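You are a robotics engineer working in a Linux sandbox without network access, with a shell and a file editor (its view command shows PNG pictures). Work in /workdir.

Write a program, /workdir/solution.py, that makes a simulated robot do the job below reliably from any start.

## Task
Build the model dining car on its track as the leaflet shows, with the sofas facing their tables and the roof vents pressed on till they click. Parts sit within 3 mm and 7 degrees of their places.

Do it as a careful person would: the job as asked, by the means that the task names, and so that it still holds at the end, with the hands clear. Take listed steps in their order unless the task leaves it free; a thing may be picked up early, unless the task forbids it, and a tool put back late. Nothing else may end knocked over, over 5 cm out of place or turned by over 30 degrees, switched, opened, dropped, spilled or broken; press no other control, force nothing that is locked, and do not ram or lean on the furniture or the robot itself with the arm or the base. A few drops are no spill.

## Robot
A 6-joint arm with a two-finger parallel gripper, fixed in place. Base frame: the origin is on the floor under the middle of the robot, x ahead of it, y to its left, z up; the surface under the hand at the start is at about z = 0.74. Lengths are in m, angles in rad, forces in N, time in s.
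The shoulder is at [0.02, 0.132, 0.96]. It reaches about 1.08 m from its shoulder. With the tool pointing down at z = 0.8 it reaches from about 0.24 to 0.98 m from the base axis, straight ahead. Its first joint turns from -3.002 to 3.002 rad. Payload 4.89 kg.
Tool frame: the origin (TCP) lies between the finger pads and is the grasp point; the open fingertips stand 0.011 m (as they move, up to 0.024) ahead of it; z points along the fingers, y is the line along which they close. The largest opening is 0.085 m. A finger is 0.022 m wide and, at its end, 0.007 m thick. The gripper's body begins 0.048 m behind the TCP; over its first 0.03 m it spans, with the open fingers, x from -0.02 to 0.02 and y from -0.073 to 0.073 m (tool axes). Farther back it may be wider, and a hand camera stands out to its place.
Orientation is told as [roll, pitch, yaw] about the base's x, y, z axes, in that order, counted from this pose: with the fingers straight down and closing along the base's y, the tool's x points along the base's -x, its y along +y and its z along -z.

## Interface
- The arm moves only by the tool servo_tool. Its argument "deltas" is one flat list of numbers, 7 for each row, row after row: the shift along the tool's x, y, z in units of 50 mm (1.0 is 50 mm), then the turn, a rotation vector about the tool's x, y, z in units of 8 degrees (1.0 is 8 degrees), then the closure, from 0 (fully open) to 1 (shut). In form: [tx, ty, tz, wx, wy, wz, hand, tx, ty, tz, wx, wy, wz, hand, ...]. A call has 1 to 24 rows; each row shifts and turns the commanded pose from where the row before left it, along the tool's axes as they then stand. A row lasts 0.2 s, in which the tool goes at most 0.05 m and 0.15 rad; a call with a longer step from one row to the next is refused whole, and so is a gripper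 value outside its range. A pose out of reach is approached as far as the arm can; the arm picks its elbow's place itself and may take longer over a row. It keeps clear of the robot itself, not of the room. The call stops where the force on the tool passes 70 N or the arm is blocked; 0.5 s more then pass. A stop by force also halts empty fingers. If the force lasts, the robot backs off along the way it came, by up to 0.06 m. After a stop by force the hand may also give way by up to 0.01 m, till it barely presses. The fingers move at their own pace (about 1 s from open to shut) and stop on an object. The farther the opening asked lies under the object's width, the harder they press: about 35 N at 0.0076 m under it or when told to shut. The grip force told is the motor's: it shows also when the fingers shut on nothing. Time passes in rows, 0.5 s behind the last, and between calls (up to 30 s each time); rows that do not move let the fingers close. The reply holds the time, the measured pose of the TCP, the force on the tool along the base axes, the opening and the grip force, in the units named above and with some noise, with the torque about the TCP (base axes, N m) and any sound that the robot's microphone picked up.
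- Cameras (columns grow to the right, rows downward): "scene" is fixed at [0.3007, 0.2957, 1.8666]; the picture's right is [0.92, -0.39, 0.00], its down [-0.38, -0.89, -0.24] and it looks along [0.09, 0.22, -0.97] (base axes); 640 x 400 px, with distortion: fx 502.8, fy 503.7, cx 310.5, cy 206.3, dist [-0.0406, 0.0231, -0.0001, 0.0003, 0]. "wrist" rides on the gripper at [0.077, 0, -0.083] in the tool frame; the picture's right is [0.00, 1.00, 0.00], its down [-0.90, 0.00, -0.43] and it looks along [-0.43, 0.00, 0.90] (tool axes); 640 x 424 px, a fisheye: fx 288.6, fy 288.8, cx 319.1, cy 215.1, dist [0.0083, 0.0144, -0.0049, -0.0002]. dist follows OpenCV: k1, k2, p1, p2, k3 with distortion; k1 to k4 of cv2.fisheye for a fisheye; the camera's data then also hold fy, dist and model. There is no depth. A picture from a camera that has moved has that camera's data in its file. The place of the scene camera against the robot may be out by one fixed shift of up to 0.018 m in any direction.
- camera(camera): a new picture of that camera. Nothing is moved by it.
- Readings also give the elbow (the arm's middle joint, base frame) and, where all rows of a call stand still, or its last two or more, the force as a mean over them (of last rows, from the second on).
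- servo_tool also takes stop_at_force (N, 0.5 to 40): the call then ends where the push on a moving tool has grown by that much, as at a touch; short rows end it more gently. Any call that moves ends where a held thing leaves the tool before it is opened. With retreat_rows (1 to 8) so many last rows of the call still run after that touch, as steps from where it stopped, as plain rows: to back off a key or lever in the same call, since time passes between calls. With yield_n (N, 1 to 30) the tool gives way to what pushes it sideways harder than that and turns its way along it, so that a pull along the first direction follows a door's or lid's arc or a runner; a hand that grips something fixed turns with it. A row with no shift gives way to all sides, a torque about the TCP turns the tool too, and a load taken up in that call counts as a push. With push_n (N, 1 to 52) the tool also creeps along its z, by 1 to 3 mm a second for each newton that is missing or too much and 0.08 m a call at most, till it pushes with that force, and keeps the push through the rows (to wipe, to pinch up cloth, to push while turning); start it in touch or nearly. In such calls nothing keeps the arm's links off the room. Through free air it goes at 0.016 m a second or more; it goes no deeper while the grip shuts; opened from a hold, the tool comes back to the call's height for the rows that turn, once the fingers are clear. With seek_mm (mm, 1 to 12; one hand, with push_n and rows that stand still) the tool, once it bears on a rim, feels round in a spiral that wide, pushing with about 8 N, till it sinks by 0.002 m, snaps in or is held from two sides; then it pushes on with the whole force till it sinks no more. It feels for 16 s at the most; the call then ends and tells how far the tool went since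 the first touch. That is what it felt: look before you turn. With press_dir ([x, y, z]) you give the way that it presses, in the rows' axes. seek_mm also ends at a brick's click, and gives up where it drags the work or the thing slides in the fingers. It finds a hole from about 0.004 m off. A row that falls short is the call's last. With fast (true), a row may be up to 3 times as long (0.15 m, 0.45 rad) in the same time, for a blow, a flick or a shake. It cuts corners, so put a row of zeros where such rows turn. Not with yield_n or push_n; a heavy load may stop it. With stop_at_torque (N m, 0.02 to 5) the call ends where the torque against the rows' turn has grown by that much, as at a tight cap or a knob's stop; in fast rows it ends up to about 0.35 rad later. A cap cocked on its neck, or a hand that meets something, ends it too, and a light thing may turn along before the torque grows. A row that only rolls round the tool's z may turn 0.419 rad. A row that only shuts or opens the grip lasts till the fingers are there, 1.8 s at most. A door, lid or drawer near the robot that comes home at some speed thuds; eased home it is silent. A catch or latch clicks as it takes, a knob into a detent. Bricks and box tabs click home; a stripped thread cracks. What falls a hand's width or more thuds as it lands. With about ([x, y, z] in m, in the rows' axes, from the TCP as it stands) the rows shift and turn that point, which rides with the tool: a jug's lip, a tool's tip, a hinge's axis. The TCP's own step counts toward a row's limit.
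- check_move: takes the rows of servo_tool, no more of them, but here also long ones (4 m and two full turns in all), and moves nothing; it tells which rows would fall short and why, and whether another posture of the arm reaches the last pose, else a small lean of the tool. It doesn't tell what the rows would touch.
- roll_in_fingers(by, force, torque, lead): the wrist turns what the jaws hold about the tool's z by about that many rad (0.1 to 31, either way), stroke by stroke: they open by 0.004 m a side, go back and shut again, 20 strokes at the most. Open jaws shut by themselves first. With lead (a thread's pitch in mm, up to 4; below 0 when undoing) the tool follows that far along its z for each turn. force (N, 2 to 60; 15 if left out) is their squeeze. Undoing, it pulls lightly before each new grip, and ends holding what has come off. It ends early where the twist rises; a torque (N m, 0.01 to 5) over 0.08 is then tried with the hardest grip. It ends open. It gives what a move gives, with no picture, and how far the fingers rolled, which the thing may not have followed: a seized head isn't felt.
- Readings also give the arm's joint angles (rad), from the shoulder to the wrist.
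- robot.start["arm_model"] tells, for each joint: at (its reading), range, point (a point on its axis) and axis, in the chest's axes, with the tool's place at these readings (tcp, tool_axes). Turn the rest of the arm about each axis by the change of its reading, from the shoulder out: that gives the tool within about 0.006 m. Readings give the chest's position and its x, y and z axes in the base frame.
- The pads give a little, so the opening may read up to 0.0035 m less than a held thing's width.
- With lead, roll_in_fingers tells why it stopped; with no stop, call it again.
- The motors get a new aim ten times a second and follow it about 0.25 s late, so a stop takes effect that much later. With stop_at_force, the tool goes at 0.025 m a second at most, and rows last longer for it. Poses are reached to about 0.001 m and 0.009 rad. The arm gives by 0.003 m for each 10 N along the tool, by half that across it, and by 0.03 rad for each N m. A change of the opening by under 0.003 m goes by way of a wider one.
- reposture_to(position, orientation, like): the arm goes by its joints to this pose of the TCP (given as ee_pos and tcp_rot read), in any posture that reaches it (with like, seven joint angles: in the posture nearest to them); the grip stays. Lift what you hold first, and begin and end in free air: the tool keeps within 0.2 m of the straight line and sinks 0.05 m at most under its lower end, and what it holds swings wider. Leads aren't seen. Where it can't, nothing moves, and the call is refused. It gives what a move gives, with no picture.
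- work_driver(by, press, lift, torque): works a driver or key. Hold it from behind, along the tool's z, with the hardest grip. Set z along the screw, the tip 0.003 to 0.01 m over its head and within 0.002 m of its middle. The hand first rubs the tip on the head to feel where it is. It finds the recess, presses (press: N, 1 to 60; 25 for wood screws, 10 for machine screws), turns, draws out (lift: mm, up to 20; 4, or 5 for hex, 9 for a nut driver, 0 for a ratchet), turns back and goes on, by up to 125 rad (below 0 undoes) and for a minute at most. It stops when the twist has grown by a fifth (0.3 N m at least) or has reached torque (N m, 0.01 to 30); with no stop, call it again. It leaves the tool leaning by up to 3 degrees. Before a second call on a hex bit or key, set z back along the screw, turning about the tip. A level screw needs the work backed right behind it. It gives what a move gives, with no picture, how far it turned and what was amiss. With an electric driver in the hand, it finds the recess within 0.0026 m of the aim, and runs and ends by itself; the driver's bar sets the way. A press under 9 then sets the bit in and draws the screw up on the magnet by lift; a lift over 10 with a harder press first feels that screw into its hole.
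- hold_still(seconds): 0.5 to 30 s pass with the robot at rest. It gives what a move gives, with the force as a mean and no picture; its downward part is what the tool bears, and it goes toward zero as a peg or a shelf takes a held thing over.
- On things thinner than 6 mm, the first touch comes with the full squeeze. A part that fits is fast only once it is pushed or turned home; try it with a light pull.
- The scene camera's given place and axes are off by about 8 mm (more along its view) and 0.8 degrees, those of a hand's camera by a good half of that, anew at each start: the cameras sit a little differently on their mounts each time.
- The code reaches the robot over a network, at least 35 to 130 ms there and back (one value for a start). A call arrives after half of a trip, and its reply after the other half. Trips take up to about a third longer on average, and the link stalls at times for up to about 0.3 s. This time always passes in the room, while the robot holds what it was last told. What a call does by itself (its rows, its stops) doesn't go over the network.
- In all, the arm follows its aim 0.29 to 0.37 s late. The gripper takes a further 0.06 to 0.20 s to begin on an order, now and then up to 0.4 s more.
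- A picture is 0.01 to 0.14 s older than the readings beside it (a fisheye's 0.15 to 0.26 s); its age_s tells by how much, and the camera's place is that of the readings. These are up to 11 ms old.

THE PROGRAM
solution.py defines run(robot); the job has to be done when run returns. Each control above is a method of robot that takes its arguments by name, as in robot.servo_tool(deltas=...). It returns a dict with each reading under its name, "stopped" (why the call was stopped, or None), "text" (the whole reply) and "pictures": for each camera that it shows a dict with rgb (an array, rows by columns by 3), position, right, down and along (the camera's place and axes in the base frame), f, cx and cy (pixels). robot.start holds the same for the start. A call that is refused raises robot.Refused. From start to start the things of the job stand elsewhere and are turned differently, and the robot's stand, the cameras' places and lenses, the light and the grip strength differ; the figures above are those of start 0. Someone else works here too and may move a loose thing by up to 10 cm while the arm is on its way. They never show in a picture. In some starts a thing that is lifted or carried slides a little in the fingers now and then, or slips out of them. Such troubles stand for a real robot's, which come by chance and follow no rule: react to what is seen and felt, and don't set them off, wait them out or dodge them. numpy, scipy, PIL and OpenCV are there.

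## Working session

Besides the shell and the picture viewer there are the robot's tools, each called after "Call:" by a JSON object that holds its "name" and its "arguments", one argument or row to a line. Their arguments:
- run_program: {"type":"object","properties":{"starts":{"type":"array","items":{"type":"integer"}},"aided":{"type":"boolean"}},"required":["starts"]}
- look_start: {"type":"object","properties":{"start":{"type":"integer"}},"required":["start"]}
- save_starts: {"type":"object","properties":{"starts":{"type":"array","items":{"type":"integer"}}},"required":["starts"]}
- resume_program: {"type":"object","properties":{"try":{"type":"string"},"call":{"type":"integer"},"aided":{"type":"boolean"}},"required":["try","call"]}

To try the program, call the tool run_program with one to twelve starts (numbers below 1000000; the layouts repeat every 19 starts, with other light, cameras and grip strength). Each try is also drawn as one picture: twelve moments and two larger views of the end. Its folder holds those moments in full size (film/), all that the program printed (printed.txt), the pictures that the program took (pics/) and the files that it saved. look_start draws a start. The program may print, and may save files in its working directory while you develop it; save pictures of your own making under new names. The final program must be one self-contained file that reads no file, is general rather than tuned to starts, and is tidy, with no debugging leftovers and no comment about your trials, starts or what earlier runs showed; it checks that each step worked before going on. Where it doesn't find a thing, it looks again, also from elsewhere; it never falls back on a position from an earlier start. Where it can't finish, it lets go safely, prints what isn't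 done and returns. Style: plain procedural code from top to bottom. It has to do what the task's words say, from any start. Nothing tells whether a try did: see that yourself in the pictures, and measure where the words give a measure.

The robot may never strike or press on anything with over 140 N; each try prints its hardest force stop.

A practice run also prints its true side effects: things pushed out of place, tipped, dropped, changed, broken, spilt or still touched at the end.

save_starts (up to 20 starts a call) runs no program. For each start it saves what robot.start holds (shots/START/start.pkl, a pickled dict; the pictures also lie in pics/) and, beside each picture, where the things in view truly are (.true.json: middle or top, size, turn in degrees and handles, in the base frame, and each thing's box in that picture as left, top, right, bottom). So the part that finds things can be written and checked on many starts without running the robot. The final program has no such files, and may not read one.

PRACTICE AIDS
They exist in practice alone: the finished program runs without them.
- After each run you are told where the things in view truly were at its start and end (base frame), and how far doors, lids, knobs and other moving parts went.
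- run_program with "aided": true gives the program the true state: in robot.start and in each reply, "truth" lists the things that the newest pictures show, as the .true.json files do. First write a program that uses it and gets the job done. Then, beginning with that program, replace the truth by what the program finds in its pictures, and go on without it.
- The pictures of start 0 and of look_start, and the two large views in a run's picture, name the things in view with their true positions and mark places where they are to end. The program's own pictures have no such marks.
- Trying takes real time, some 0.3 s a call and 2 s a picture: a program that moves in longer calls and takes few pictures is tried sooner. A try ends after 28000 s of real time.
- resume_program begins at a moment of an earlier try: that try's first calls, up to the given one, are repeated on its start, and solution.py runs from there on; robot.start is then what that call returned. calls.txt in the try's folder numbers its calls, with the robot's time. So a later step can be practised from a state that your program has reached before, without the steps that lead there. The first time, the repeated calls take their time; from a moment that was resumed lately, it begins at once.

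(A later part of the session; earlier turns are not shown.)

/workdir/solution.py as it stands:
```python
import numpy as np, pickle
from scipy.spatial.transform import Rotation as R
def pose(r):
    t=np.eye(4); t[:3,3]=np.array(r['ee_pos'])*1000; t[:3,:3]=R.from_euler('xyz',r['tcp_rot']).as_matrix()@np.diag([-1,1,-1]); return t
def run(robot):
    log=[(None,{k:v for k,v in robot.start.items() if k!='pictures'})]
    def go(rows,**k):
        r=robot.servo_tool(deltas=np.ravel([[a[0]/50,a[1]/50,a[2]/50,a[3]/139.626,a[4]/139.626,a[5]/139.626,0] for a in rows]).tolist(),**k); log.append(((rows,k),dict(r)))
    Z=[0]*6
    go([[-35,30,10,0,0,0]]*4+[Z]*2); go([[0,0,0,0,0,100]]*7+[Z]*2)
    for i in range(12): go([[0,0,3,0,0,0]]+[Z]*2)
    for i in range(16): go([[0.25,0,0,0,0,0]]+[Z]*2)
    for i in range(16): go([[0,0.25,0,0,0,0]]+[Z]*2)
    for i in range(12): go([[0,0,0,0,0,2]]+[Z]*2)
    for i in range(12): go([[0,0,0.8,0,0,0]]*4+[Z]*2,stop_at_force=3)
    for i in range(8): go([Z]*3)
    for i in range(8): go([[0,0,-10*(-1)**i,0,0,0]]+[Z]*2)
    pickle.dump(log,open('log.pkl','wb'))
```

```bash
cd /workdir/dev; wc -l src/*.py; cat make.sh; cat src/a_shapes.py
```

```text
  206 src/a_shapes.py
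  250 src/b_vision.py
  206 src/c_motion.py
  197 src/d_survey.py
  105 src/d_tumbled.py
  209 src/e_grasp.py
  187 src/f_build.py
   42 src/y_main.py
  112 src/z_debug.py
 1514 total
#!/bin/bash
# make.sh | make.sh final | make.sh resume RUN FILE
cd /workdir/dev/src
if [ "$1" = final ]; then cat [a-y]*.py > /workdir/solution.py; else cat [a-z]*.py > /workdir/solution.py; fi
if [ "$1" = resume ]; then python - "$2" "$3" <<'P'
import sys,pickle,zlib,base64
d=pickle.load(open(f'/workdir/runs/{sys.argv[1]}/{sys.argv[2]}.pkl','rb')); d.pop('shot',0); d.setdefault('n',100); d['cell']['reply'].pop('truth',0); d['cell']['reply'].pop('pictures',0)
open('/workdir/solution.py','a').write('RESUME = %r\n'%base64.b64encode(zlib.compress(pickle.dumps(d))))
print('resume at call',d['calls'])
P
fi
python -m py_compile /workdir/solution.py && wc -l /workdir/solution.py
"""Build the model dining car on its track, part by part, as the leaflet shows.

Lengths are in millimetres and poses are 4 x 4 matrices in the base frame. The dict
`cell` holds the robot, its last reading and the things found on the table. Parts are
found by colour and outline in the hand camera's pictures, then measured by fitting the
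edges of their shapes.
"""
from functools import lru_cache
from itertools import product

import cv2
import numpy as np
from scipy.spatial import ConvexHull, cKDTree
from scipy.spatial.transform import Rotation


# ---------------------------------------------------------------- poses

def rigid(shift=(0, 0, 0), turn=(0, 0, 0)):
    pose = np.eye(4)
    pose[:3, :3] = Rotation.from_rotvec(turn).as_matrix()
    pose[:3, 3] = shift
    return pose


def at(x=0.0, y=0.0, z=0.0, yaw=0.0):
    return rigid((x, y, z), (0, 0, yaw))


def apply(pose, points):
    return np.asarray(points, float) @ pose[:3, :3].T + pose[:3, 3]


def inverse(pose):
    return np.linalg.inv(pose)


def turn_of(pose):
    return Rotation.from_matrix(pose[:3, :3]).as_rotvec()


def heading(vector):
    return np.arctan2(vector[1], vector[0])


def wrap(angle):
    return (angle + np.pi) % (2 * np.pi) - np.pi


def tool_pose(position, yaw, tilt=0.0):
    """The tool with its camera facing along yaw and its fingers tilted that way."""
    return at(*position, yaw) @ rigid(turn=(0, np.pi - tilt, 0))


def yaw_and_tilt(tool):
    return heading(tool[:3, 1]) - np.pi / 2, np.arctan2(-tool[2, 0], -tool[2, 2])


# ---------------------------------------------------------------- shapes

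def solid(colour, corners):
    """A convex solid: its corners, faces and edges with the normals on both sides."""
    corners = np.array(corners, float)
    hull = ConvexHull(corners)
    normals = hull.equations[:, :3]
    edges = np.array([(face[k - 1], face[k - 2], i, j)
                      for i, face in enumerate(hull.simplices)
                      for k, j in enumerate(hull.neighbors[i])
                      if j > i and normals[i] @ normals[j] < 0.9999])
    return dict(colour=colour, corners=corners, triangles=corners[hull.simplices],
                planes=np.unique(hull.equations.round(6), axis=0),
                ends=corners[edges[:, :2]], normals=normals[edges[:, 2:]])


def block(colour, length, width, bottom, top, x=0.0, y=0.0, bevel=0.0):
    half = np.array([length, width, top - bottom]) / 2
    signs = np.array([(i, j, k) for i in (-1, 1) for j in (-1, 1) for k in (-1, 1)])
    corners = np.vstack([signs * (half - bevel * (1 - axis)) for axis in np.eye(3)])
    return solid(colour, np.unique(corners, axis=0) + (x, y, (top + bottom) / 2))


def turned(colour, profile, x=0.0):
    angles = np.arange(20) * np.pi / 10
    return solid(colour, [(x + r * np.cos(a), r * np.sin(a), z) for r, z in profile for a in angles])


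def sheet(height):
    """The leaflet up to this height; it leans back by 30 degrees."""
    return solid(WHITE, [(210 * s, y + 0.577 * z, z) for s in BOTH for y in (0, 4) for z in (0, height)])


def surface_points(solids, spacing):
    points = []
    for a, b, c in np.vstack([part['triangles'] for part in solids]):
        n = int(max(np.linalg.norm(b - a), np.linalg.norm(c - a)) / spacing * 1.5) + 1
        u, v = np.mgrid[:n + 1, :n + 1].reshape(2, -1, 1) / n
        points.append((a + u * (b - a) + v * (c - a))[(u + v)[:, 0] < 1.001])
    points = np.vstack(points)
    return points[np.unique((points // spacing), axis=0, return_index=True)[1]]


def wall(y=0.0, z=0.0):
    """A window wall: its two rails, its end panels and the pillars between its windows."""
    pieces = [(261.6, 42.5, 49.6, 0), (261.6, 0, 20, 0),
              *((length, 0, 49.6, x * s) for length, x in ((25.6, 118), (21, 28.5)) for s in BOTH)]
    return [block(PURPLE, length, 4.15, z + bottom, z + top, x, y, 0.55) for length, bottom, top, x in pieces]


def rack(*slots):
    """The rack with walls in these of its slots."""
    base = block(TAN, 279.7, 83.9, 0, 19.4)
    return shape([TAN, BROWN, PURPLE], [RED], [base, *(part for y in slots for part in wall(y, RACK_Z))],
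                 outline=[base, *(block(PURPLE, 262, 4, RACK_Z, 56, y=y) for y in slots)])


def shape(main, others, solids, outline=None):
    """A thing that stands on z = 0: its main and other colours, its solids, and those it is found by."""
    corners = np.vstack([part['corners'] for part in solids])
    radius = np.hypot(corners[:, 0], corners[:, 1]).max()
    return dict(main=main, colours=main + others, solids=solids, outline=outline or solids,
                corners=corners, radius=radius, height=corners[:, 2].max(),
                cloud=np.vstack([corners, surface_points(solids, 3 + radius / 50)]))


HIDDEN, GREEN, DARK, GREY, WHITE, TAN, BROWN, BLUE, PURPLE, BRASS, RED = range(11)
BOTH = (1, -1)
PIN_X, ROD_X, SLOT_X, SLOT_Y, RACK_Y, RACK_Z = 112, 137.5, 5.7, 23.55, 25, 6

SHAPES = dict(
    track=shape([BROWN], [TAN, BRASS, GREY, WHITE], [
        block(BROWN, 349.6, 89.3, 0, 17.2, bevel=2.3),
        *(block(TAN, 7.8, 57.8, 16, 17.8, x=18 * i) for i in range(-9, 10)),
        *(block(GREY, 339.5, 3.2, 17.5, 20.9, y=17.5 * s) for s in BOTH),
        *(block(BRASS, 19.6, 11.8, 15, 32.9, x=PIN_X * s, bevel=1.2) for s in BOTH)]),
    bogie=shape([DARK], [GREY, BRASS], [
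        block(DARK, 65.7, 45.8, 19.7, 21.8),
        block(DARK, 65.5, 28.6, 4.4, 21),
        *(block(DARK, 59.5, 2, 8.1, 21, y=21.5 * s) for s in BOTH),
        turned(BRASS, [(3.9, 21), (3.9, 28.5), (2.3, 30.2)])]),
    floor=shape([TAN], [BROWN, BRASS], [
        block(TAN, 299.6, 57.7, 0, 9.8),
        *(block(BROWN, 4.8, 17.7, 8, 14.9, x=x, bevel=1) for x in (-98, -72, -46, 0, 46, 72, 98)),
        *(block(BROWN, 5.8, 33.7, 8, 15.1, x=ROD_X * s, bevel=1) for s in BOTH),
        *(block(DARK, 9.4, 9.4, 9, 9.82, x=PIN_X * s) for s in BOTH),
        *(turned(BRASS, [(2.9, 9), (2.9, 81.2), (1.7, 83)], x=ROD_X * s) for s in BOTH)]),
    counter=shape([RED], [BRASS, BROWN], [
        block(RED, 21.6, 35.7, 0, 23.9, bevel=0.55),
        turned(BRASS, [(5.9, 23), (5.9, 34.9), (2.5, 38.5)])]),
    table=shape([WHITE], [GREY], [
        block(WHITE, 23.7, 35.7, 19.3, 21.3, bevel=0.7),
        block(WHITE, 11.7, 33.6, 0, 20)]),
    sofa=shape([BLUE], [], [
        block(BLUE, 17.9, 35.8, 0, 13.1, bevel=0.7),
        block(BLUE, 5.5, 35.4, 10, 28.8, x=-5.95, bevel=1)]),
    end=shape([PURPLE], [DARK, GREY], [
        block(PURPLE, 18.1, 57.8, 0, 49.9, x=-3.35),
        block(PURPLE, 24.8, 41.9, 0, 49.9),
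        *(block(PURPLE, 24.8, 2.8, 0, 49.9, y=27.5 * s) for s in BOTH),
        block(DARK, 7, 7, 49, 49.92), block(DARK, 7, 35, -0.02, 1),
        block(DARK, 5, 24.4, 2.4, 44, x=-14)]),
    wall=shape([PURPLE], [], wall()),
    roof=shape([WHITE], [], [
        solid(WHITE, [(152.9 * i, y * j, z) for i in BOTH for j in BOTH
                      for y, z in ((28.75, 0), (28.75, 8.1), (22.5, 12.4), (10.5, 14.75))]),
        *(turned(DARK, [(3.9, 14), (3.9, 14.77)], x=ROD_X * s) for s in BOTH)]),
    vent=shape([BRASS], [TAN], [turned(BRASS, [(8.55, 0), (8.55, 10.65), (3.9, 14.9)])]),
    rack=rack(RACK_Y, -RACK_Y), empty_rack=rack(),
    leaflet=shape([WHITE], [GREY, TAN, BROWN, PURPLE, RED, BLUE], [sheet(257), block(WHITE, 420, 150, 0, 4, y=75)],
                  outline=[sheet(110)]),
)


def finger_reach(gap):
    """How far the fingertips stand ahead of the TCP at this opening."""
    return np.sqrt(57.15 ** 2 - (gap / 2 - 5.5) ** 2) - 32.85


@lru_cache
def hand_solids(gap):
    """Fingers, links, body, camera and wrist in the tool frame."""
    inner, tip = gap / 2, finger_reach(gap)
    pad = [(11, inner, tip), (11, inner + 7.5, tip), (11, inner, tip - 38), (11, inner + 10, tip - 38)]
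    knuckle = [(9, inner + 12, tip - 10), (14, inner + 1, tip - 38), (14, inner + 31, tip - 46),
               (14, inner + 31, tip - 56), (14, inner + 1, tip - 56)]
    links = [(20, inner + 2, tip - 39), (20, inner + 14, tip - 39), (14, inner + 31, tip - 50),
             (14, 64 + inner / 6, -60), (14, 64 + inner / 6, -90), (20, 5, -90), (20, 5, -70)]
    return [*(solid(DARK, [(x * i, y * s, z) for x, y, z in outline for i in BOTH])
              for outline in (pad, knuckle, links) for s in BOTH),
            block(DARK, 76, 90, -150, -63), block(DARK, 60, 50, -125, -74, x=68),
            block(DARK, 100, 100, -300, -150)]


def cast(solids, eye, rays):
    """For each ray, the first hit as a multiple of its length, with the colour and normal there."""
    depth, colour, normal = np.full(len(rays), np.inf), np.full(len(rays), HIDDEN), np.zeros_like(rays)
    for part in solids:
        planes = part['planes']
        slope = rays @ planes[:, :3].T
        crossing = -(planes[:, :3] @ eye + planes[:, 3]) / np.where(slope == 0, 1e-12, slope)
        entering = np.where(slope < 0, crossing, -np.inf)
        enter, leave = entering.max(1), np.where(slope < 0, np.inf, crossing).min(1)
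        hit = (enter > 0) & (enter < leave) & (enter < depth)
        depth[hit], colour[hit], normal[hit] = enter[hit], part['colour'], planes[entering[hit].argmax(1), :3]
    return depth, colour, normal
```

```bash
cd /workdir/dev; cat src/b_vision.py src/c_motion.py
```

```text
# ---------------------------------------------------------------- pictures

# Colour, then log(red / green), log(blue / green) and log(brightness), all against the table's.
PALETTE = np.array([
    (GREEN, 0.0, 0.0, 0.0), (GREEN, 0.03, 0.0, -0.7),
    (DARK, 0.23, 0.29, -0.5), (DARK, 0.2, 0.22, -1.0), (DARK, 0.1, 0.06, -1.6),
    (GREY, 0.23, 0.24, 0.05), (WHITE, 0.25, 0.19, 0.6),
    (TAN, 0.45, -0.05, 0.25), (TAN, 0.46, -0.13, -0.15),
    (BROWN, 0.48, 0.07, -0.45), (BROWN, 0.4, 0.16, -0.15), (BROWN, 0.45, -0.25, -1.1),
    (BLUE, -0.05, 0.63, -0.4), (BLUE, -0.24, 0.55, -1.0), (BLUE, 0.03, 0.5, 0.0),
    (PURPLE, 0.72, 0.78, -0.7), (PURPLE, 0.45, 0.54, 0.0), (PURPLE, 0.56, 0.57, -1.3),
    (BRASS, 0.45, -0.5, 0.2), (BRASS, 0.42, -0.85, -0.6),
    (RED, 1.25, 0.1, -0.6), (RED, 0.85, 0.12, -0.1)])


def colour_labels(cell, image):
    logs = np.log(cv2.GaussianBlur(image, (0, 0), 0.7) + 4)
    tones = np.dstack([logs[..., 0] - logs[..., 1], logs[..., 2] - logs[..., 1], logs.mean(2)])
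    greenish = (tones[..., 0] < -0.08) & (tones[..., 1] < -0.2) & (image[..., 1] > 55)
    if greenish.mean() > 0.03:
        cell['table tone'] = np.median(tones[greenish], axis=0)
    tones = (tones - cell['table tone']) * (1, 1, 0.3)
    samples = PALETTE[:, 1:] * (1, 1, 0.3)
    nearest = ((samples ** 2).sum(1) - 2 * tones @ samples.T).argmin(2)
    return PALETTE[nearest, 0].astype(np.uint8)


def given_pose(shot):
    pose = at(*np.array(shot['position']) * 1000)
    pose[:3, :3] = Rotation.from_matrix(np.array([shot['right'], shot['down'], shot['along']]).T).as_matrix()
    return pose


def prepare_picture(cell, shot):
    """A hand camera's picture with its colour labels; what the hand covers is HIDDEN."""
    image, given = shot['rgb'].astype(np.float32), given_pose(shot)
    picture = dict(image=image, given=given, tool=given @ inverse(cell['mount']), hand=hand_solids(cell['gap'])[:7],
                   focal=np.array([shot['f'], shot['fy']]), centre=np.array([shot['cx'], shot['cy']]),
                   dist=shot['dist'], labels=colour_labels(cell, image))
    rows, columns = np.indices(image.shape[:2])
    hidden = (np.hypot(columns - shot['cx'], rows - shot['cy']) > 1.08 * shot['f']).astype(np.uint8)
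    for part in picture['hand']:
        outline = np.linspace(part['ends'][:, 0], part['ends'][:, 1], 6).reshape(-1, 3)
        pixels = project(cell, picture, apply(picture['tool'], outline))
        cv2.fillConvexPoly(hidden, cv2.convexHull(pixels.astype(np.int32)), 1)
    picture['labels'][cv2.dilate(hidden, np.ones((5, 5))) > 0] = HIDDEN
    return picture


def camera_pose(cell, picture):
    return picture['given'] @ cell['camera fix']


def fisheye(picture, points):
    off_axis = np.hypot(points[:, 0], points[:, 1]) + 1e-9
    angle = np.arctan2(off_axis, points[:, 2])
    bent = angle * np.polyval([*picture['dist'][3::-1], 1], np.minimum(angle, 1.5) ** 2)
    return points[:, :2] * (bent / off_axis)[:, None] * picture['focal'] + picture['centre']


def project(cell, picture, points):
    return fisheye(picture, apply(inverse(camera_pose(cell, picture)), points))


def plan_view(cell, picture, low, high, z, step):
    """The picture's labels on the level plane at z, between two corners."""
    x, y = np.meshgrid(np.arange(low[0], high[0], step), np.arange(low[1], high[1], step))
    pixels = project(cell, picture, np.c_[x.ravel(), y.ravel(), np.full(x.size, z)])
    return cv2.remap(picture['labels'], pixels.reshape(*x.shape, 2).astype(np.float32), None,
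                     cv2.INTER_NEAREST, borderValue=HIDDEN)


# ---------------------------------------------------------------- finding things by their outlines

def match_outline(cell, picture, kind, poses, reach):
    """Slide each pose level by up to reach till its outline covers the part's colours best.

    Returns (overlap, share of table around it, pose) for each pose, the best first.
    """
    model = SHAPES[kind]
    eye = camera_pose(cell, picture)[:3, 3]
    z = apply(poses[0], model['corners'])[:, 2].min() + 10
    step = 0.5 + model['radius'] / 80
    outlines = []
    for pose in poses:
        rays = [apply(pose, part['corners']) - eye for part in model['outline']]
        outlines.append([eye[:2] + ray[:, :2] * (z - eye[2]) / np.minimum(ray[:, 2:], -30) for ray in rays])
    extent = np.vstack([points for outline in outlines for points in outline])
    low, high = extent.min(0) - 9 * step, extent.max(0) + 9 * step
    if (high - low).max() > 700 * step:
        return []
    labels = plan_view(cell, picture, low - reach, high + reach, z, step)
    own, table, seen = (layer.astype(np.float32) for layer in
                        (np.isin(labels, model['colours']), labels == GREEN, labels != HIDDEN))
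    matches = []
    for pose, outline in zip(poses, outlines):
        inside = np.zeros(((high - low) / step).astype(int)[::-1], np.float32)
        for points in outline:
            cv2.fillConvexPoly(inside, cv2.convexHull(((points - low) / step * 8).astype(np.int32)), 1, shift=3)
        ring = cv2.dilate(inside, np.ones((15, 15))) - inside
        covered, area, spill = (cv2.matchTemplate(layer, mask, cv2.TM_CCORR)
                                for layer, mask in ((own, inside), (seen, inside), (own, ring)))
        overlap = covered / (area + spill + 0.25 * (inside.sum() - area) + 1)
        row, column = np.unravel_index(overlap.argmax(), overlap.shape)
        around = np.s_[row:row + ring.shape[0], column:column + ring.shape[1]]
        on_table = (table[around] * ring).sum() / ((seen[around] * ring).sum() + 1)
        matches.append((overlap[row, column], on_table, at(column * step - reach, row * step - reach) @ pose))
    return sorted(matches, key=lambda match: -match[0])


def colour_blobs(cell, picture, kind):
    """Where on the table the picture shows about enough of the part's main colour."""
    model = SHAPES[kind]
    eye = camera_pose(cell, picture)[:3, 3]
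    span = 1.7 * (eye[2] - cell['table'])
    step = span / 300
    labels = plan_view(cell, picture, eye - span, eye + span, cell['table'] + min(model['height'] / 2, 25), step)
    mask = np.isin(labels, model['main']).astype(np.uint8)
    join = int(model['radius'] / 12 / step) * 2 + 1
    mask = cv2.morphologyEx(cv2.morphologyEx(mask, cv2.MORPH_CLOSE, np.ones((join, join))),
                            cv2.MORPH_OPEN, np.ones((join + 2, join + 2)))
    _, blobs, stats, centres = cv2.connectedComponentsWithStats(mask)
    footprint = np.prod(np.ptp(model['corners'][:, :2], axis=0)) / step ** 2
    rim = cv2.dilate(blobs.astype(np.uint16), np.ones((9, 9))) * (mask == 0)
    beside_table = (np.bincount(rim[labels == GREEN], minlength=len(stats))
                    > 0.2 * np.bincount(rim[labels != HIDDEN], minlength=len(stats)))
    sized = (stats[:, 4] > 0.25 * footprint) & (stats[:, 4] < 5 * footprint)
    return eye[:2] - span + centres[1:][(sized & beside_table)[1:]] * step


# ---------------------------------------------------------------- measuring things by their edges

def visible_edges(solids, eye):
    """Points about 2.5 pixels apart on the edges that show from eye, their directions and weights.

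    The edges of the grey steel rails are left out: their glints would mislead.
    """
    ends, normals = (np.vstack([part[key] for part in solids if part['colour'] != GREY])
                     for key in ('ends', 'normals'))
    facing = np.einsum('ekj,ej->ek', normals, eye - ends[:, 0]) > 0
    sharp = (normals[:, 0] * normals[:, 1]).sum(1) < 0.5
    ends = ends[(facing[:, 0] != facing[:, 1]) | (facing.all(1) & sharp)]
    lengths = np.linalg.norm(ends[:, 1] - ends[:, 0], axis=1)
    counts = (115 * lengths / np.linalg.norm(ends.mean(1) - eye, axis=1) + 0.7).astype(int)
    edge = np.repeat(np.arange(len(ends)), counts)
    share = (np.arange(len(edge)) - (np.cumsum(counts) - counts)[edge] + 0.5) / counts[edge]
    points = ends[edge, 0] + share[:, None] * (ends[edge, 1] - ends[edge, 0])
    along = (ends[edge, 1] - ends[edge, 0]) / lengths[edge, None]
    aside = np.cross(points - eye, along) * 0.0003
    (depth_a, colour_a, normal_a), (depth_b, colour_b, normal_b) = (
        cast(solids, eye, points - eye + aside * s) for s in BOTH)
    depth_a, depth_b = np.minimum(depth_a, 9), np.minimum(depth_b, 9)
    plain = (colour_a == colour_b) & ((normal_a * normal_b).sum(1) > 0.6) & (abs(depth_a - depth_b) < 0.02)
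    shows = (np.maximum(depth_a, depth_b) > 0.995) & ~plain
    return points[shows], along[shows], np.where(colour_a == colour_b, 0.5, 1.0)[shows]


def unobstructed(cell, picture, thing, points):
    """Which points the hand and the other things leave in view."""
    eye = camera_pose(cell, picture)[:3, 3]
    clear = np.ones(len(points), bool)
    others = [(SHAPES[other['kind']]['solids'], other['pose']) for other in cell['things'] if other is not thing]
    for solids, pose in [(picture['hand'], picture['tool']), *others]:
        origin = apply(inverse(pose), eye)
        rays = apply(inverse(pose), points) - origin
        corners = np.vstack([part['corners'] for part in solids])
        with np.errstate(divide='ignore', invalid='ignore'):
            slabs = np.sort([(corners.min(0) - origin) / rays, (corners.max(0) - origin) / rays], axis=0)
        close = clear & (slabs[0].max(1) < np.minimum(slabs[1].min(1), 1))
        if close.any():
            clear[close] = cast(solids, origin, rays[close])[0] > 0.995
    return clear


def find_edges(cell, picture, thing, pose, reach):
    """For points on the thing's edges, the edge that the picture shows within reach pixels."""
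    eye = camera_pose(cell, picture)[:3, 3]
    points, along, weights = visible_edges(SHAPES[thing['kind']]['solids'], apply(inverse(pose), eye))
    pixels = project(cell, picture, apply(pose, points))
    use = ((pixels > 5) & (pixels < np.array(picture['labels'].shape[::-1]) - 6)).all(1)
    use &= np.linalg.norm((pixels - picture['centre']) / picture['focal'], axis=1) < 1.02
    use[use] = unobstructed(cell, picture, thing, apply(pose, points[use]))
    if use.sum() < 8:
        return None
    points, pixels, weights = points[use], pixels[use], weights[use]
    tangents = project(cell, picture, apply(pose, points + 0.05 * along[use])) - pixels
    tangents /= np.linalg.norm(tangents, axis=1, keepdims=True)
    normals = tangents[:, ::-1] * (-1, 1)
    offsets = np.arange(-reach - 1.5, reach + 1.6, 0.5)
    lines = pixels[:, None] + offsets[:, None] * normals[:, None]
    profile = sum(cv2.remap(picture['image'], (lines + s * tangents[:, None]).astype(np.float32), None,
                            cv2.INTER_CUBIC) for s in (-1, 0, 1)) / 3
    slope = np.linalg.norm(profile[:, 3:] - profile[:, :-3], axis=2)
    offsets = offsets[1:-4] + 0.75
    before, here, after = slope[:, :-2], slope[:, 1:-1], slope[:, 2:]
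    merit = ((here > before) & (here >= after)) * np.sqrt(here) * np.exp(-0.5 * (offsets / reach) ** 2)
    best = np.arange(len(points)), merit.argmax(1)
    found = offsets[best[1]] + 0.25 * (before - after)[best] / np.minimum((before + after - 2 * here)[best], -1e-3)
    strength = np.clip((here[best] - 4) / 20, 0, 1) * (merit[best] > 0)
    return dict(picture=picture, points=points, normals=normals, weights=weights * strength,
                targets=pixels + np.clip(found, -2 * reach, 2 * reach)[:, None] * normals)


def edge_errors(cell, edges, pose, frame):
    """Pixel errors, and how they change as the thing moves in frame and as the camera fix does."""
    picture = edges['picture']
    camera = camera_pose(cell, picture)
    seen = apply(inverse(camera) @ pose, edges['points'])
    errors, *nudged = (((fisheye(picture, seen + nudge) - edges['targets']) * edges['normals']).sum(1)
                       for nudge in np.vstack([np.zeros(3), 0.01 * np.eye(3)]))
    gradient = (np.array(nudged) - errors).T / 0.01
    framed = gradient @ camera[:3, :3].T @ frame[:3, :3]
    levers = apply(inverse(frame) @ pose, edges['points'])
    return errors, np.hstack([framed, np.cross(levers, framed), -gradient, -np.cross(seen, gradient)])


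def adjust_pose(cell, edge_sets, pose, frame, spread, moved, scale):
    """Move the pose, and with twelve spreads the camera fix too, onto the edges found."""
    stiffness = 1 / (np.array(spread) + 1e-7) ** 2
    strength = np.concatenate([edges['weights'] for edges in edge_sets])
    for _ in range(2):
        errors, slopes = map(np.concatenate, zip(*(edge_errors(cell, edges, pose, frame) for edges in edge_sets)))
        slopes, change = slopes[:, :len(spread)], np.zeros(len(spread))
        for widen in (4, 2, 1, 1, 1):
            weighted = slopes.T * strength / (1 + ((errors + slopes @ change) / (scale * widen)) ** 2)
            change = -np.linalg.solve(weighted @ slopes + np.diag(stiffness), weighted @ errors + stiffness * moved)
        pose = frame @ rigid(change[:3], change[3:6]) @ inverse(frame) @ pose
        if len(spread) > 6:
            cell['camera fix'] = cell['camera fix'] @ rigid(change[6:9], change[9:])
        moved = moved + change
    on_edge = np.minimum(4 * strength, 1) * (abs(errors + slopes @ change) < 0.7)
    return pose, moved, on_edge.mean()


def fit_edges(cell, pictures, thing, spread, reaches=(3, 2, 1.5), frame=None):
    """The thing's pose that fits its edges best, and the share of its edges that then show.

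    spread tells how far it may shift and turn along the axes of frame; these are the
    base's axes at the thing's own origin unless given.
    """
    pose, moved, quality = thing['pose'], np.zeros(len(spread)), 0.0
    frame = at(*pose[:3, 3]) if frame is None else frame
    for reach in reaches:
        edge_sets = [edges for picture in pictures if (edges := find_edges(cell, picture, thing, pose, reach))]
        if not edge_sets:
            return thing['pose'], 0.0
        pose, moved, quality = adjust_pose(cell, edge_sets, pose, frame, spread, moved, max(0.3, reach / 5))
    return pose, quality


# ---------------------------------------------------------------- the arm's reach

ARM_AXIS, SHOULDER_HEIGHT, FULL_STRETCH = np.array([60.0, 0.0]), 960, 811


def wrist_joints(tool):
    """Where the wrist's three joints are, from the hand back, for this pose of the tool."""
    last = apply(tool, (0, 0, -242))
    outward = last[:2] - ARM_AXIS
    swing = heading(outward) - np.arcsin(min(134 / np.linalg.norm(outward), 1))
    aside = np.array([-np.sin(swing), np.cos(swing), 0])
    link = np.cross(aside, tool[:3, 2])
    middle = last + 100 * link / np.linalg.norm(link)
    return np.array([last, middle, middle - 134 * aside])


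def stretch(tool):
    return np.linalg.norm(wrist_joints(tool)[2] - (*ARM_AXIS, SHOULDER_HEIGHT))


def last_joint(tool):
    last, middle, _ = wrist_joints(tool)
    return -heading((middle - last) @ tool[:3, :3])


def neutral_yaw(position):
    """The yaw at which the last joint stands about in the middle of its range."""
    return heading(position) - 0.2


def reachable(cell, tool):
    """Whether the arm gets there with its wrist well over the things on the table."""
    joints = wrist_joints(tool)
    return (220 < stretch(tool) < FULL_STRETCH and abs(last_joint(tool)) < 2.85
            and joints[:, 2].min() > cell['table'] + 125 and np.hypot(*joints[0, :2]) > 290)


# ---------------------------------------------------------------- moving

class Mishap(Exception):
    """A step went wrong, and may be tried again."""


class Unfinished(Exception):
    """The job can't go on."""


def forget(cell, thing):
    cell['things'] = [other for other in cell['things'] if other is not thing]


def lose(cell, thing):
    """Note that the part has to be looked for afresh, however it lies, near where it last was."""
    forget(cell, thing)
    cell['lost'] = thing['pose']


def note_reading(cell, reply):
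    tool = at(*np.array(reply['ee_pos']) * 1000 + cell['reading offset'])
    tool[:3, :3] = Rotation.from_euler('xyz', reply['tcp_rot']).as_matrix() @ np.diag([-1, 1, -1])
    cell.update(tool=tool, aim=tool, gap=reply['finger_gap'] * 1000, moment=np.array(reply['moment']),
                force=np.array(reply.get('mean force') or reply['wrist_force']))
    cell['sounds'] += str(reply.get('heard', ''))
    if held := cell['held']:
        held['pose'] = tool @ held['in hand']
        if cell['gap'] < 0.4 * held['gap']:
            cell['held'] = None
            lose(cell, held)
            raise Mishap('it slipped out of the fingers')


def line(start, goal, step=40.0):
    """Poses from start to goal, turning the way that the last joint allows."""
    yaws = []
    for pose in (start, goal):
        about = neutral_yaw(pose[:3, 3]) - last_joint(pose)
        yaws.append(about + wrap(yaw_and_tilt(pose)[0] - about))
    spin, shift = yaws[1] - yaws[0], goal[:3, 3] - start[:3, 3]
    rest = turn_of(inverse(at(yaw=spin) @ start) @ goal)
    turn = abs(spin) + np.linalg.norm(rest)
    count = int(max(np.linalg.norm(shift) / step, turn / np.clip(step / 240, 0.04, 0.12))) + 1
    return [at(*start[:3, 3] + share * shift, share * spin) @ rigid(turn=turn_of(start)) @ rigid(turn=share * rest)
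            for share in np.arange(1, count + 1) / count]


def follow(cell, poses, rest=2, **options):
    """Go through the poses and rest for some rows; False if the arm was stopped or fell short.

    The joints move in coarse steps, so the tool ends up to a millimetre beside its aim.
    That much is mostly let be: chasing it would only make the tool jump about.
    """
    poses = poses + poses[-1:] * rest
    for first in range(0, len(poses), 24):
        leg = poses[first:first + 24]
        steps = [inverse(before) @ after for before, after in zip([cell['aim'], *leg], leg)]
        rows = [[*step[:3, 3] / 50, *turn_of(step) / np.radians(8), cell['closure']] for step in steps]
        reply = cell['robot'].servo_tool(deltas=np.ravel(rows).tolist(), **options)
        note_reading(cell, reply)
        if 'left the tool' in str(reply['stopped']):
            note_reading(cell, cell['robot'].hold_still(seconds=1.5))
        lag = inverse(cell['tool']) @ leg[-1]
        if reply['stopped'] or np.linalg.norm(lag[:3, 3]) > 9 or np.linalg.norm(turn_of(lag)) > 0.028:
            return False
        cell['aim'] = cell['tool'] @ rigid(0.75 * lag[:3, 3].clip(-0.8, 0.8), 0.75 * turn_of(lag).clip(-0.005, 0.005))
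    return True


def move_to(cell, goal, step=40.0, **options):
    return follow(cell, line(cell['aim'], goal, step), **options)


def move_up(cell, height, step=10.0, **options):
    return move_to(cell, at(z=height) @ cell['aim'], step, **options)


def offset(pose, goal, span):
    """How far points up to span along the x axis are from their places: level and in height."""
    points = [(span * s, 0, 0) for s in BOTH]
    gaps = apply(pose, points) - apply(goal, points)
    return np.hypot(gaps[:, 0], gaps[:, 1]).max(), abs(gaps[:, 2]).max()


def settle(cell, goal, tolerance, span=30, tries=4):
    """Correct the tool's pose till it is at the goal."""
    for _ in range(tries):
        level, height = offset(cell['tool'], goal, span)
        if level < tolerance and height < tolerance + span / 150:
            break
        move_to(cell, goal, step=5)


def set_opening(cell, gap):
    cell['closure'] = float(np.clip(1 - gap / 85.3, 0, 1))
    follow(cell, [cell['aim']], rest=0)


def obstacle_points(cell):
    clouds = [apply(thing['pose'], SHAPES[thing['kind']]['cloud'])
              for thing in cell['things'] if thing is not cell['held']]
    return np.vstack([np.zeros((1, 3)), *clouds])


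def distance_to(solids, pose, points):
    """About the least distance from the points to the solids, up to 30 mm; negative inside."""
    local, least = apply(inverse(pose), points[np.hypot(*(points[:, :2] - pose[:2, 3]).T) < 300]), 30.0
    for part in solids:
        close = ((local > part['corners'].min(0) - 30) & (local < part['corners'].max(0) + 30)).all(1)
        if close.any():
            least = min(least, (local[close] @ part['planes'][:, :3].T + part['planes'][:, 3]).max(1).min())
    return least


def map_squares(points):
    return tuple(np.clip(points[:, :2] / 5 + 300, 0, 599).astype(int).T)


def safe_heights(cell):
    """For each 5 mm square of the table, the height above which the hand and its load may pass."""
    points = obstacle_points(cell)
    heights = np.full((600, 600), cell['table'] + 45, np.float32)
    np.maximum.at(heights, map_squares(points), points[:, 2])
    return cv2.dilate(heights, cv2.getStructuringElement(cv2.MORPH_ELLIPSE, (7, 7))) + 13


def travel(cell, goal):
    """Go up, across and down to the goal, as low as is safely clear, and slowly with a part in hand."""
    held, heights = cell['held'], safe_heights(cell)
    step, body = (20 if held else 32), surface_points(hand_solids(cell['gap']), 12)
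    if held:
        body = np.vstack([body, apply(held['in hand'], SHAPES[held['kind']]['cloud'])])
    across = np.array([cell['aim'], *line(cell['aim'], goal, step)])
    for _ in range(3):
        for pose in across:
            pose[:2, 3] *= 1 - max(stretch(pose) - FULL_STRETCH, 0) / np.hypot(*pose[:2, 3])
            points = apply(pose, body)
            pose[2, 3] += max((heights[map_squares(points)] - points[:, 2]).max(), 0)
        z = across[:, 2, 3]
        across[:, 2, 3] = np.minimum(np.maximum.accumulate(z), np.maximum.accumulate(z[::-1])[::-1])
    corners = [cell['aim'], *across, goal]
    way = [pose for start, end in zip(corners, corners[1:]) for pose in line(start, end, 1.45 * step)]
    if not follow(cell, way):
        raise Mishap('the arm did not get to where it had to go')
    settle(cell, goal, 1.5, tries=2)


def photograph(cell):
    return prepare_picture(cell, cell['robot'].camera(camera='wrist')['pictures']['wrist'])


def look_from(cell, views):
    """Take a picture, with the hand open, from the first of the views that is free and in reach."""
    hand, points = hand_solids(85), obstacle_points(cell)
    for view in views:
        if reachable(cell, view) and distance_to(hand, view, points) > 12:
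            travel(cell, view)
            if cell['closure'] > 0.01:
                set_opening(cell, 85)
            return photograph(cell)
    return None


def views_of(point, distance, yaws, tilts=(0.0, 0.35, 0.65)):
    return [tool_pose(point, yaw, tilt) @ at(z=-distance - back)
            for back in (0, 50, 120) for tilt in tilts for yaw in yaws]
```

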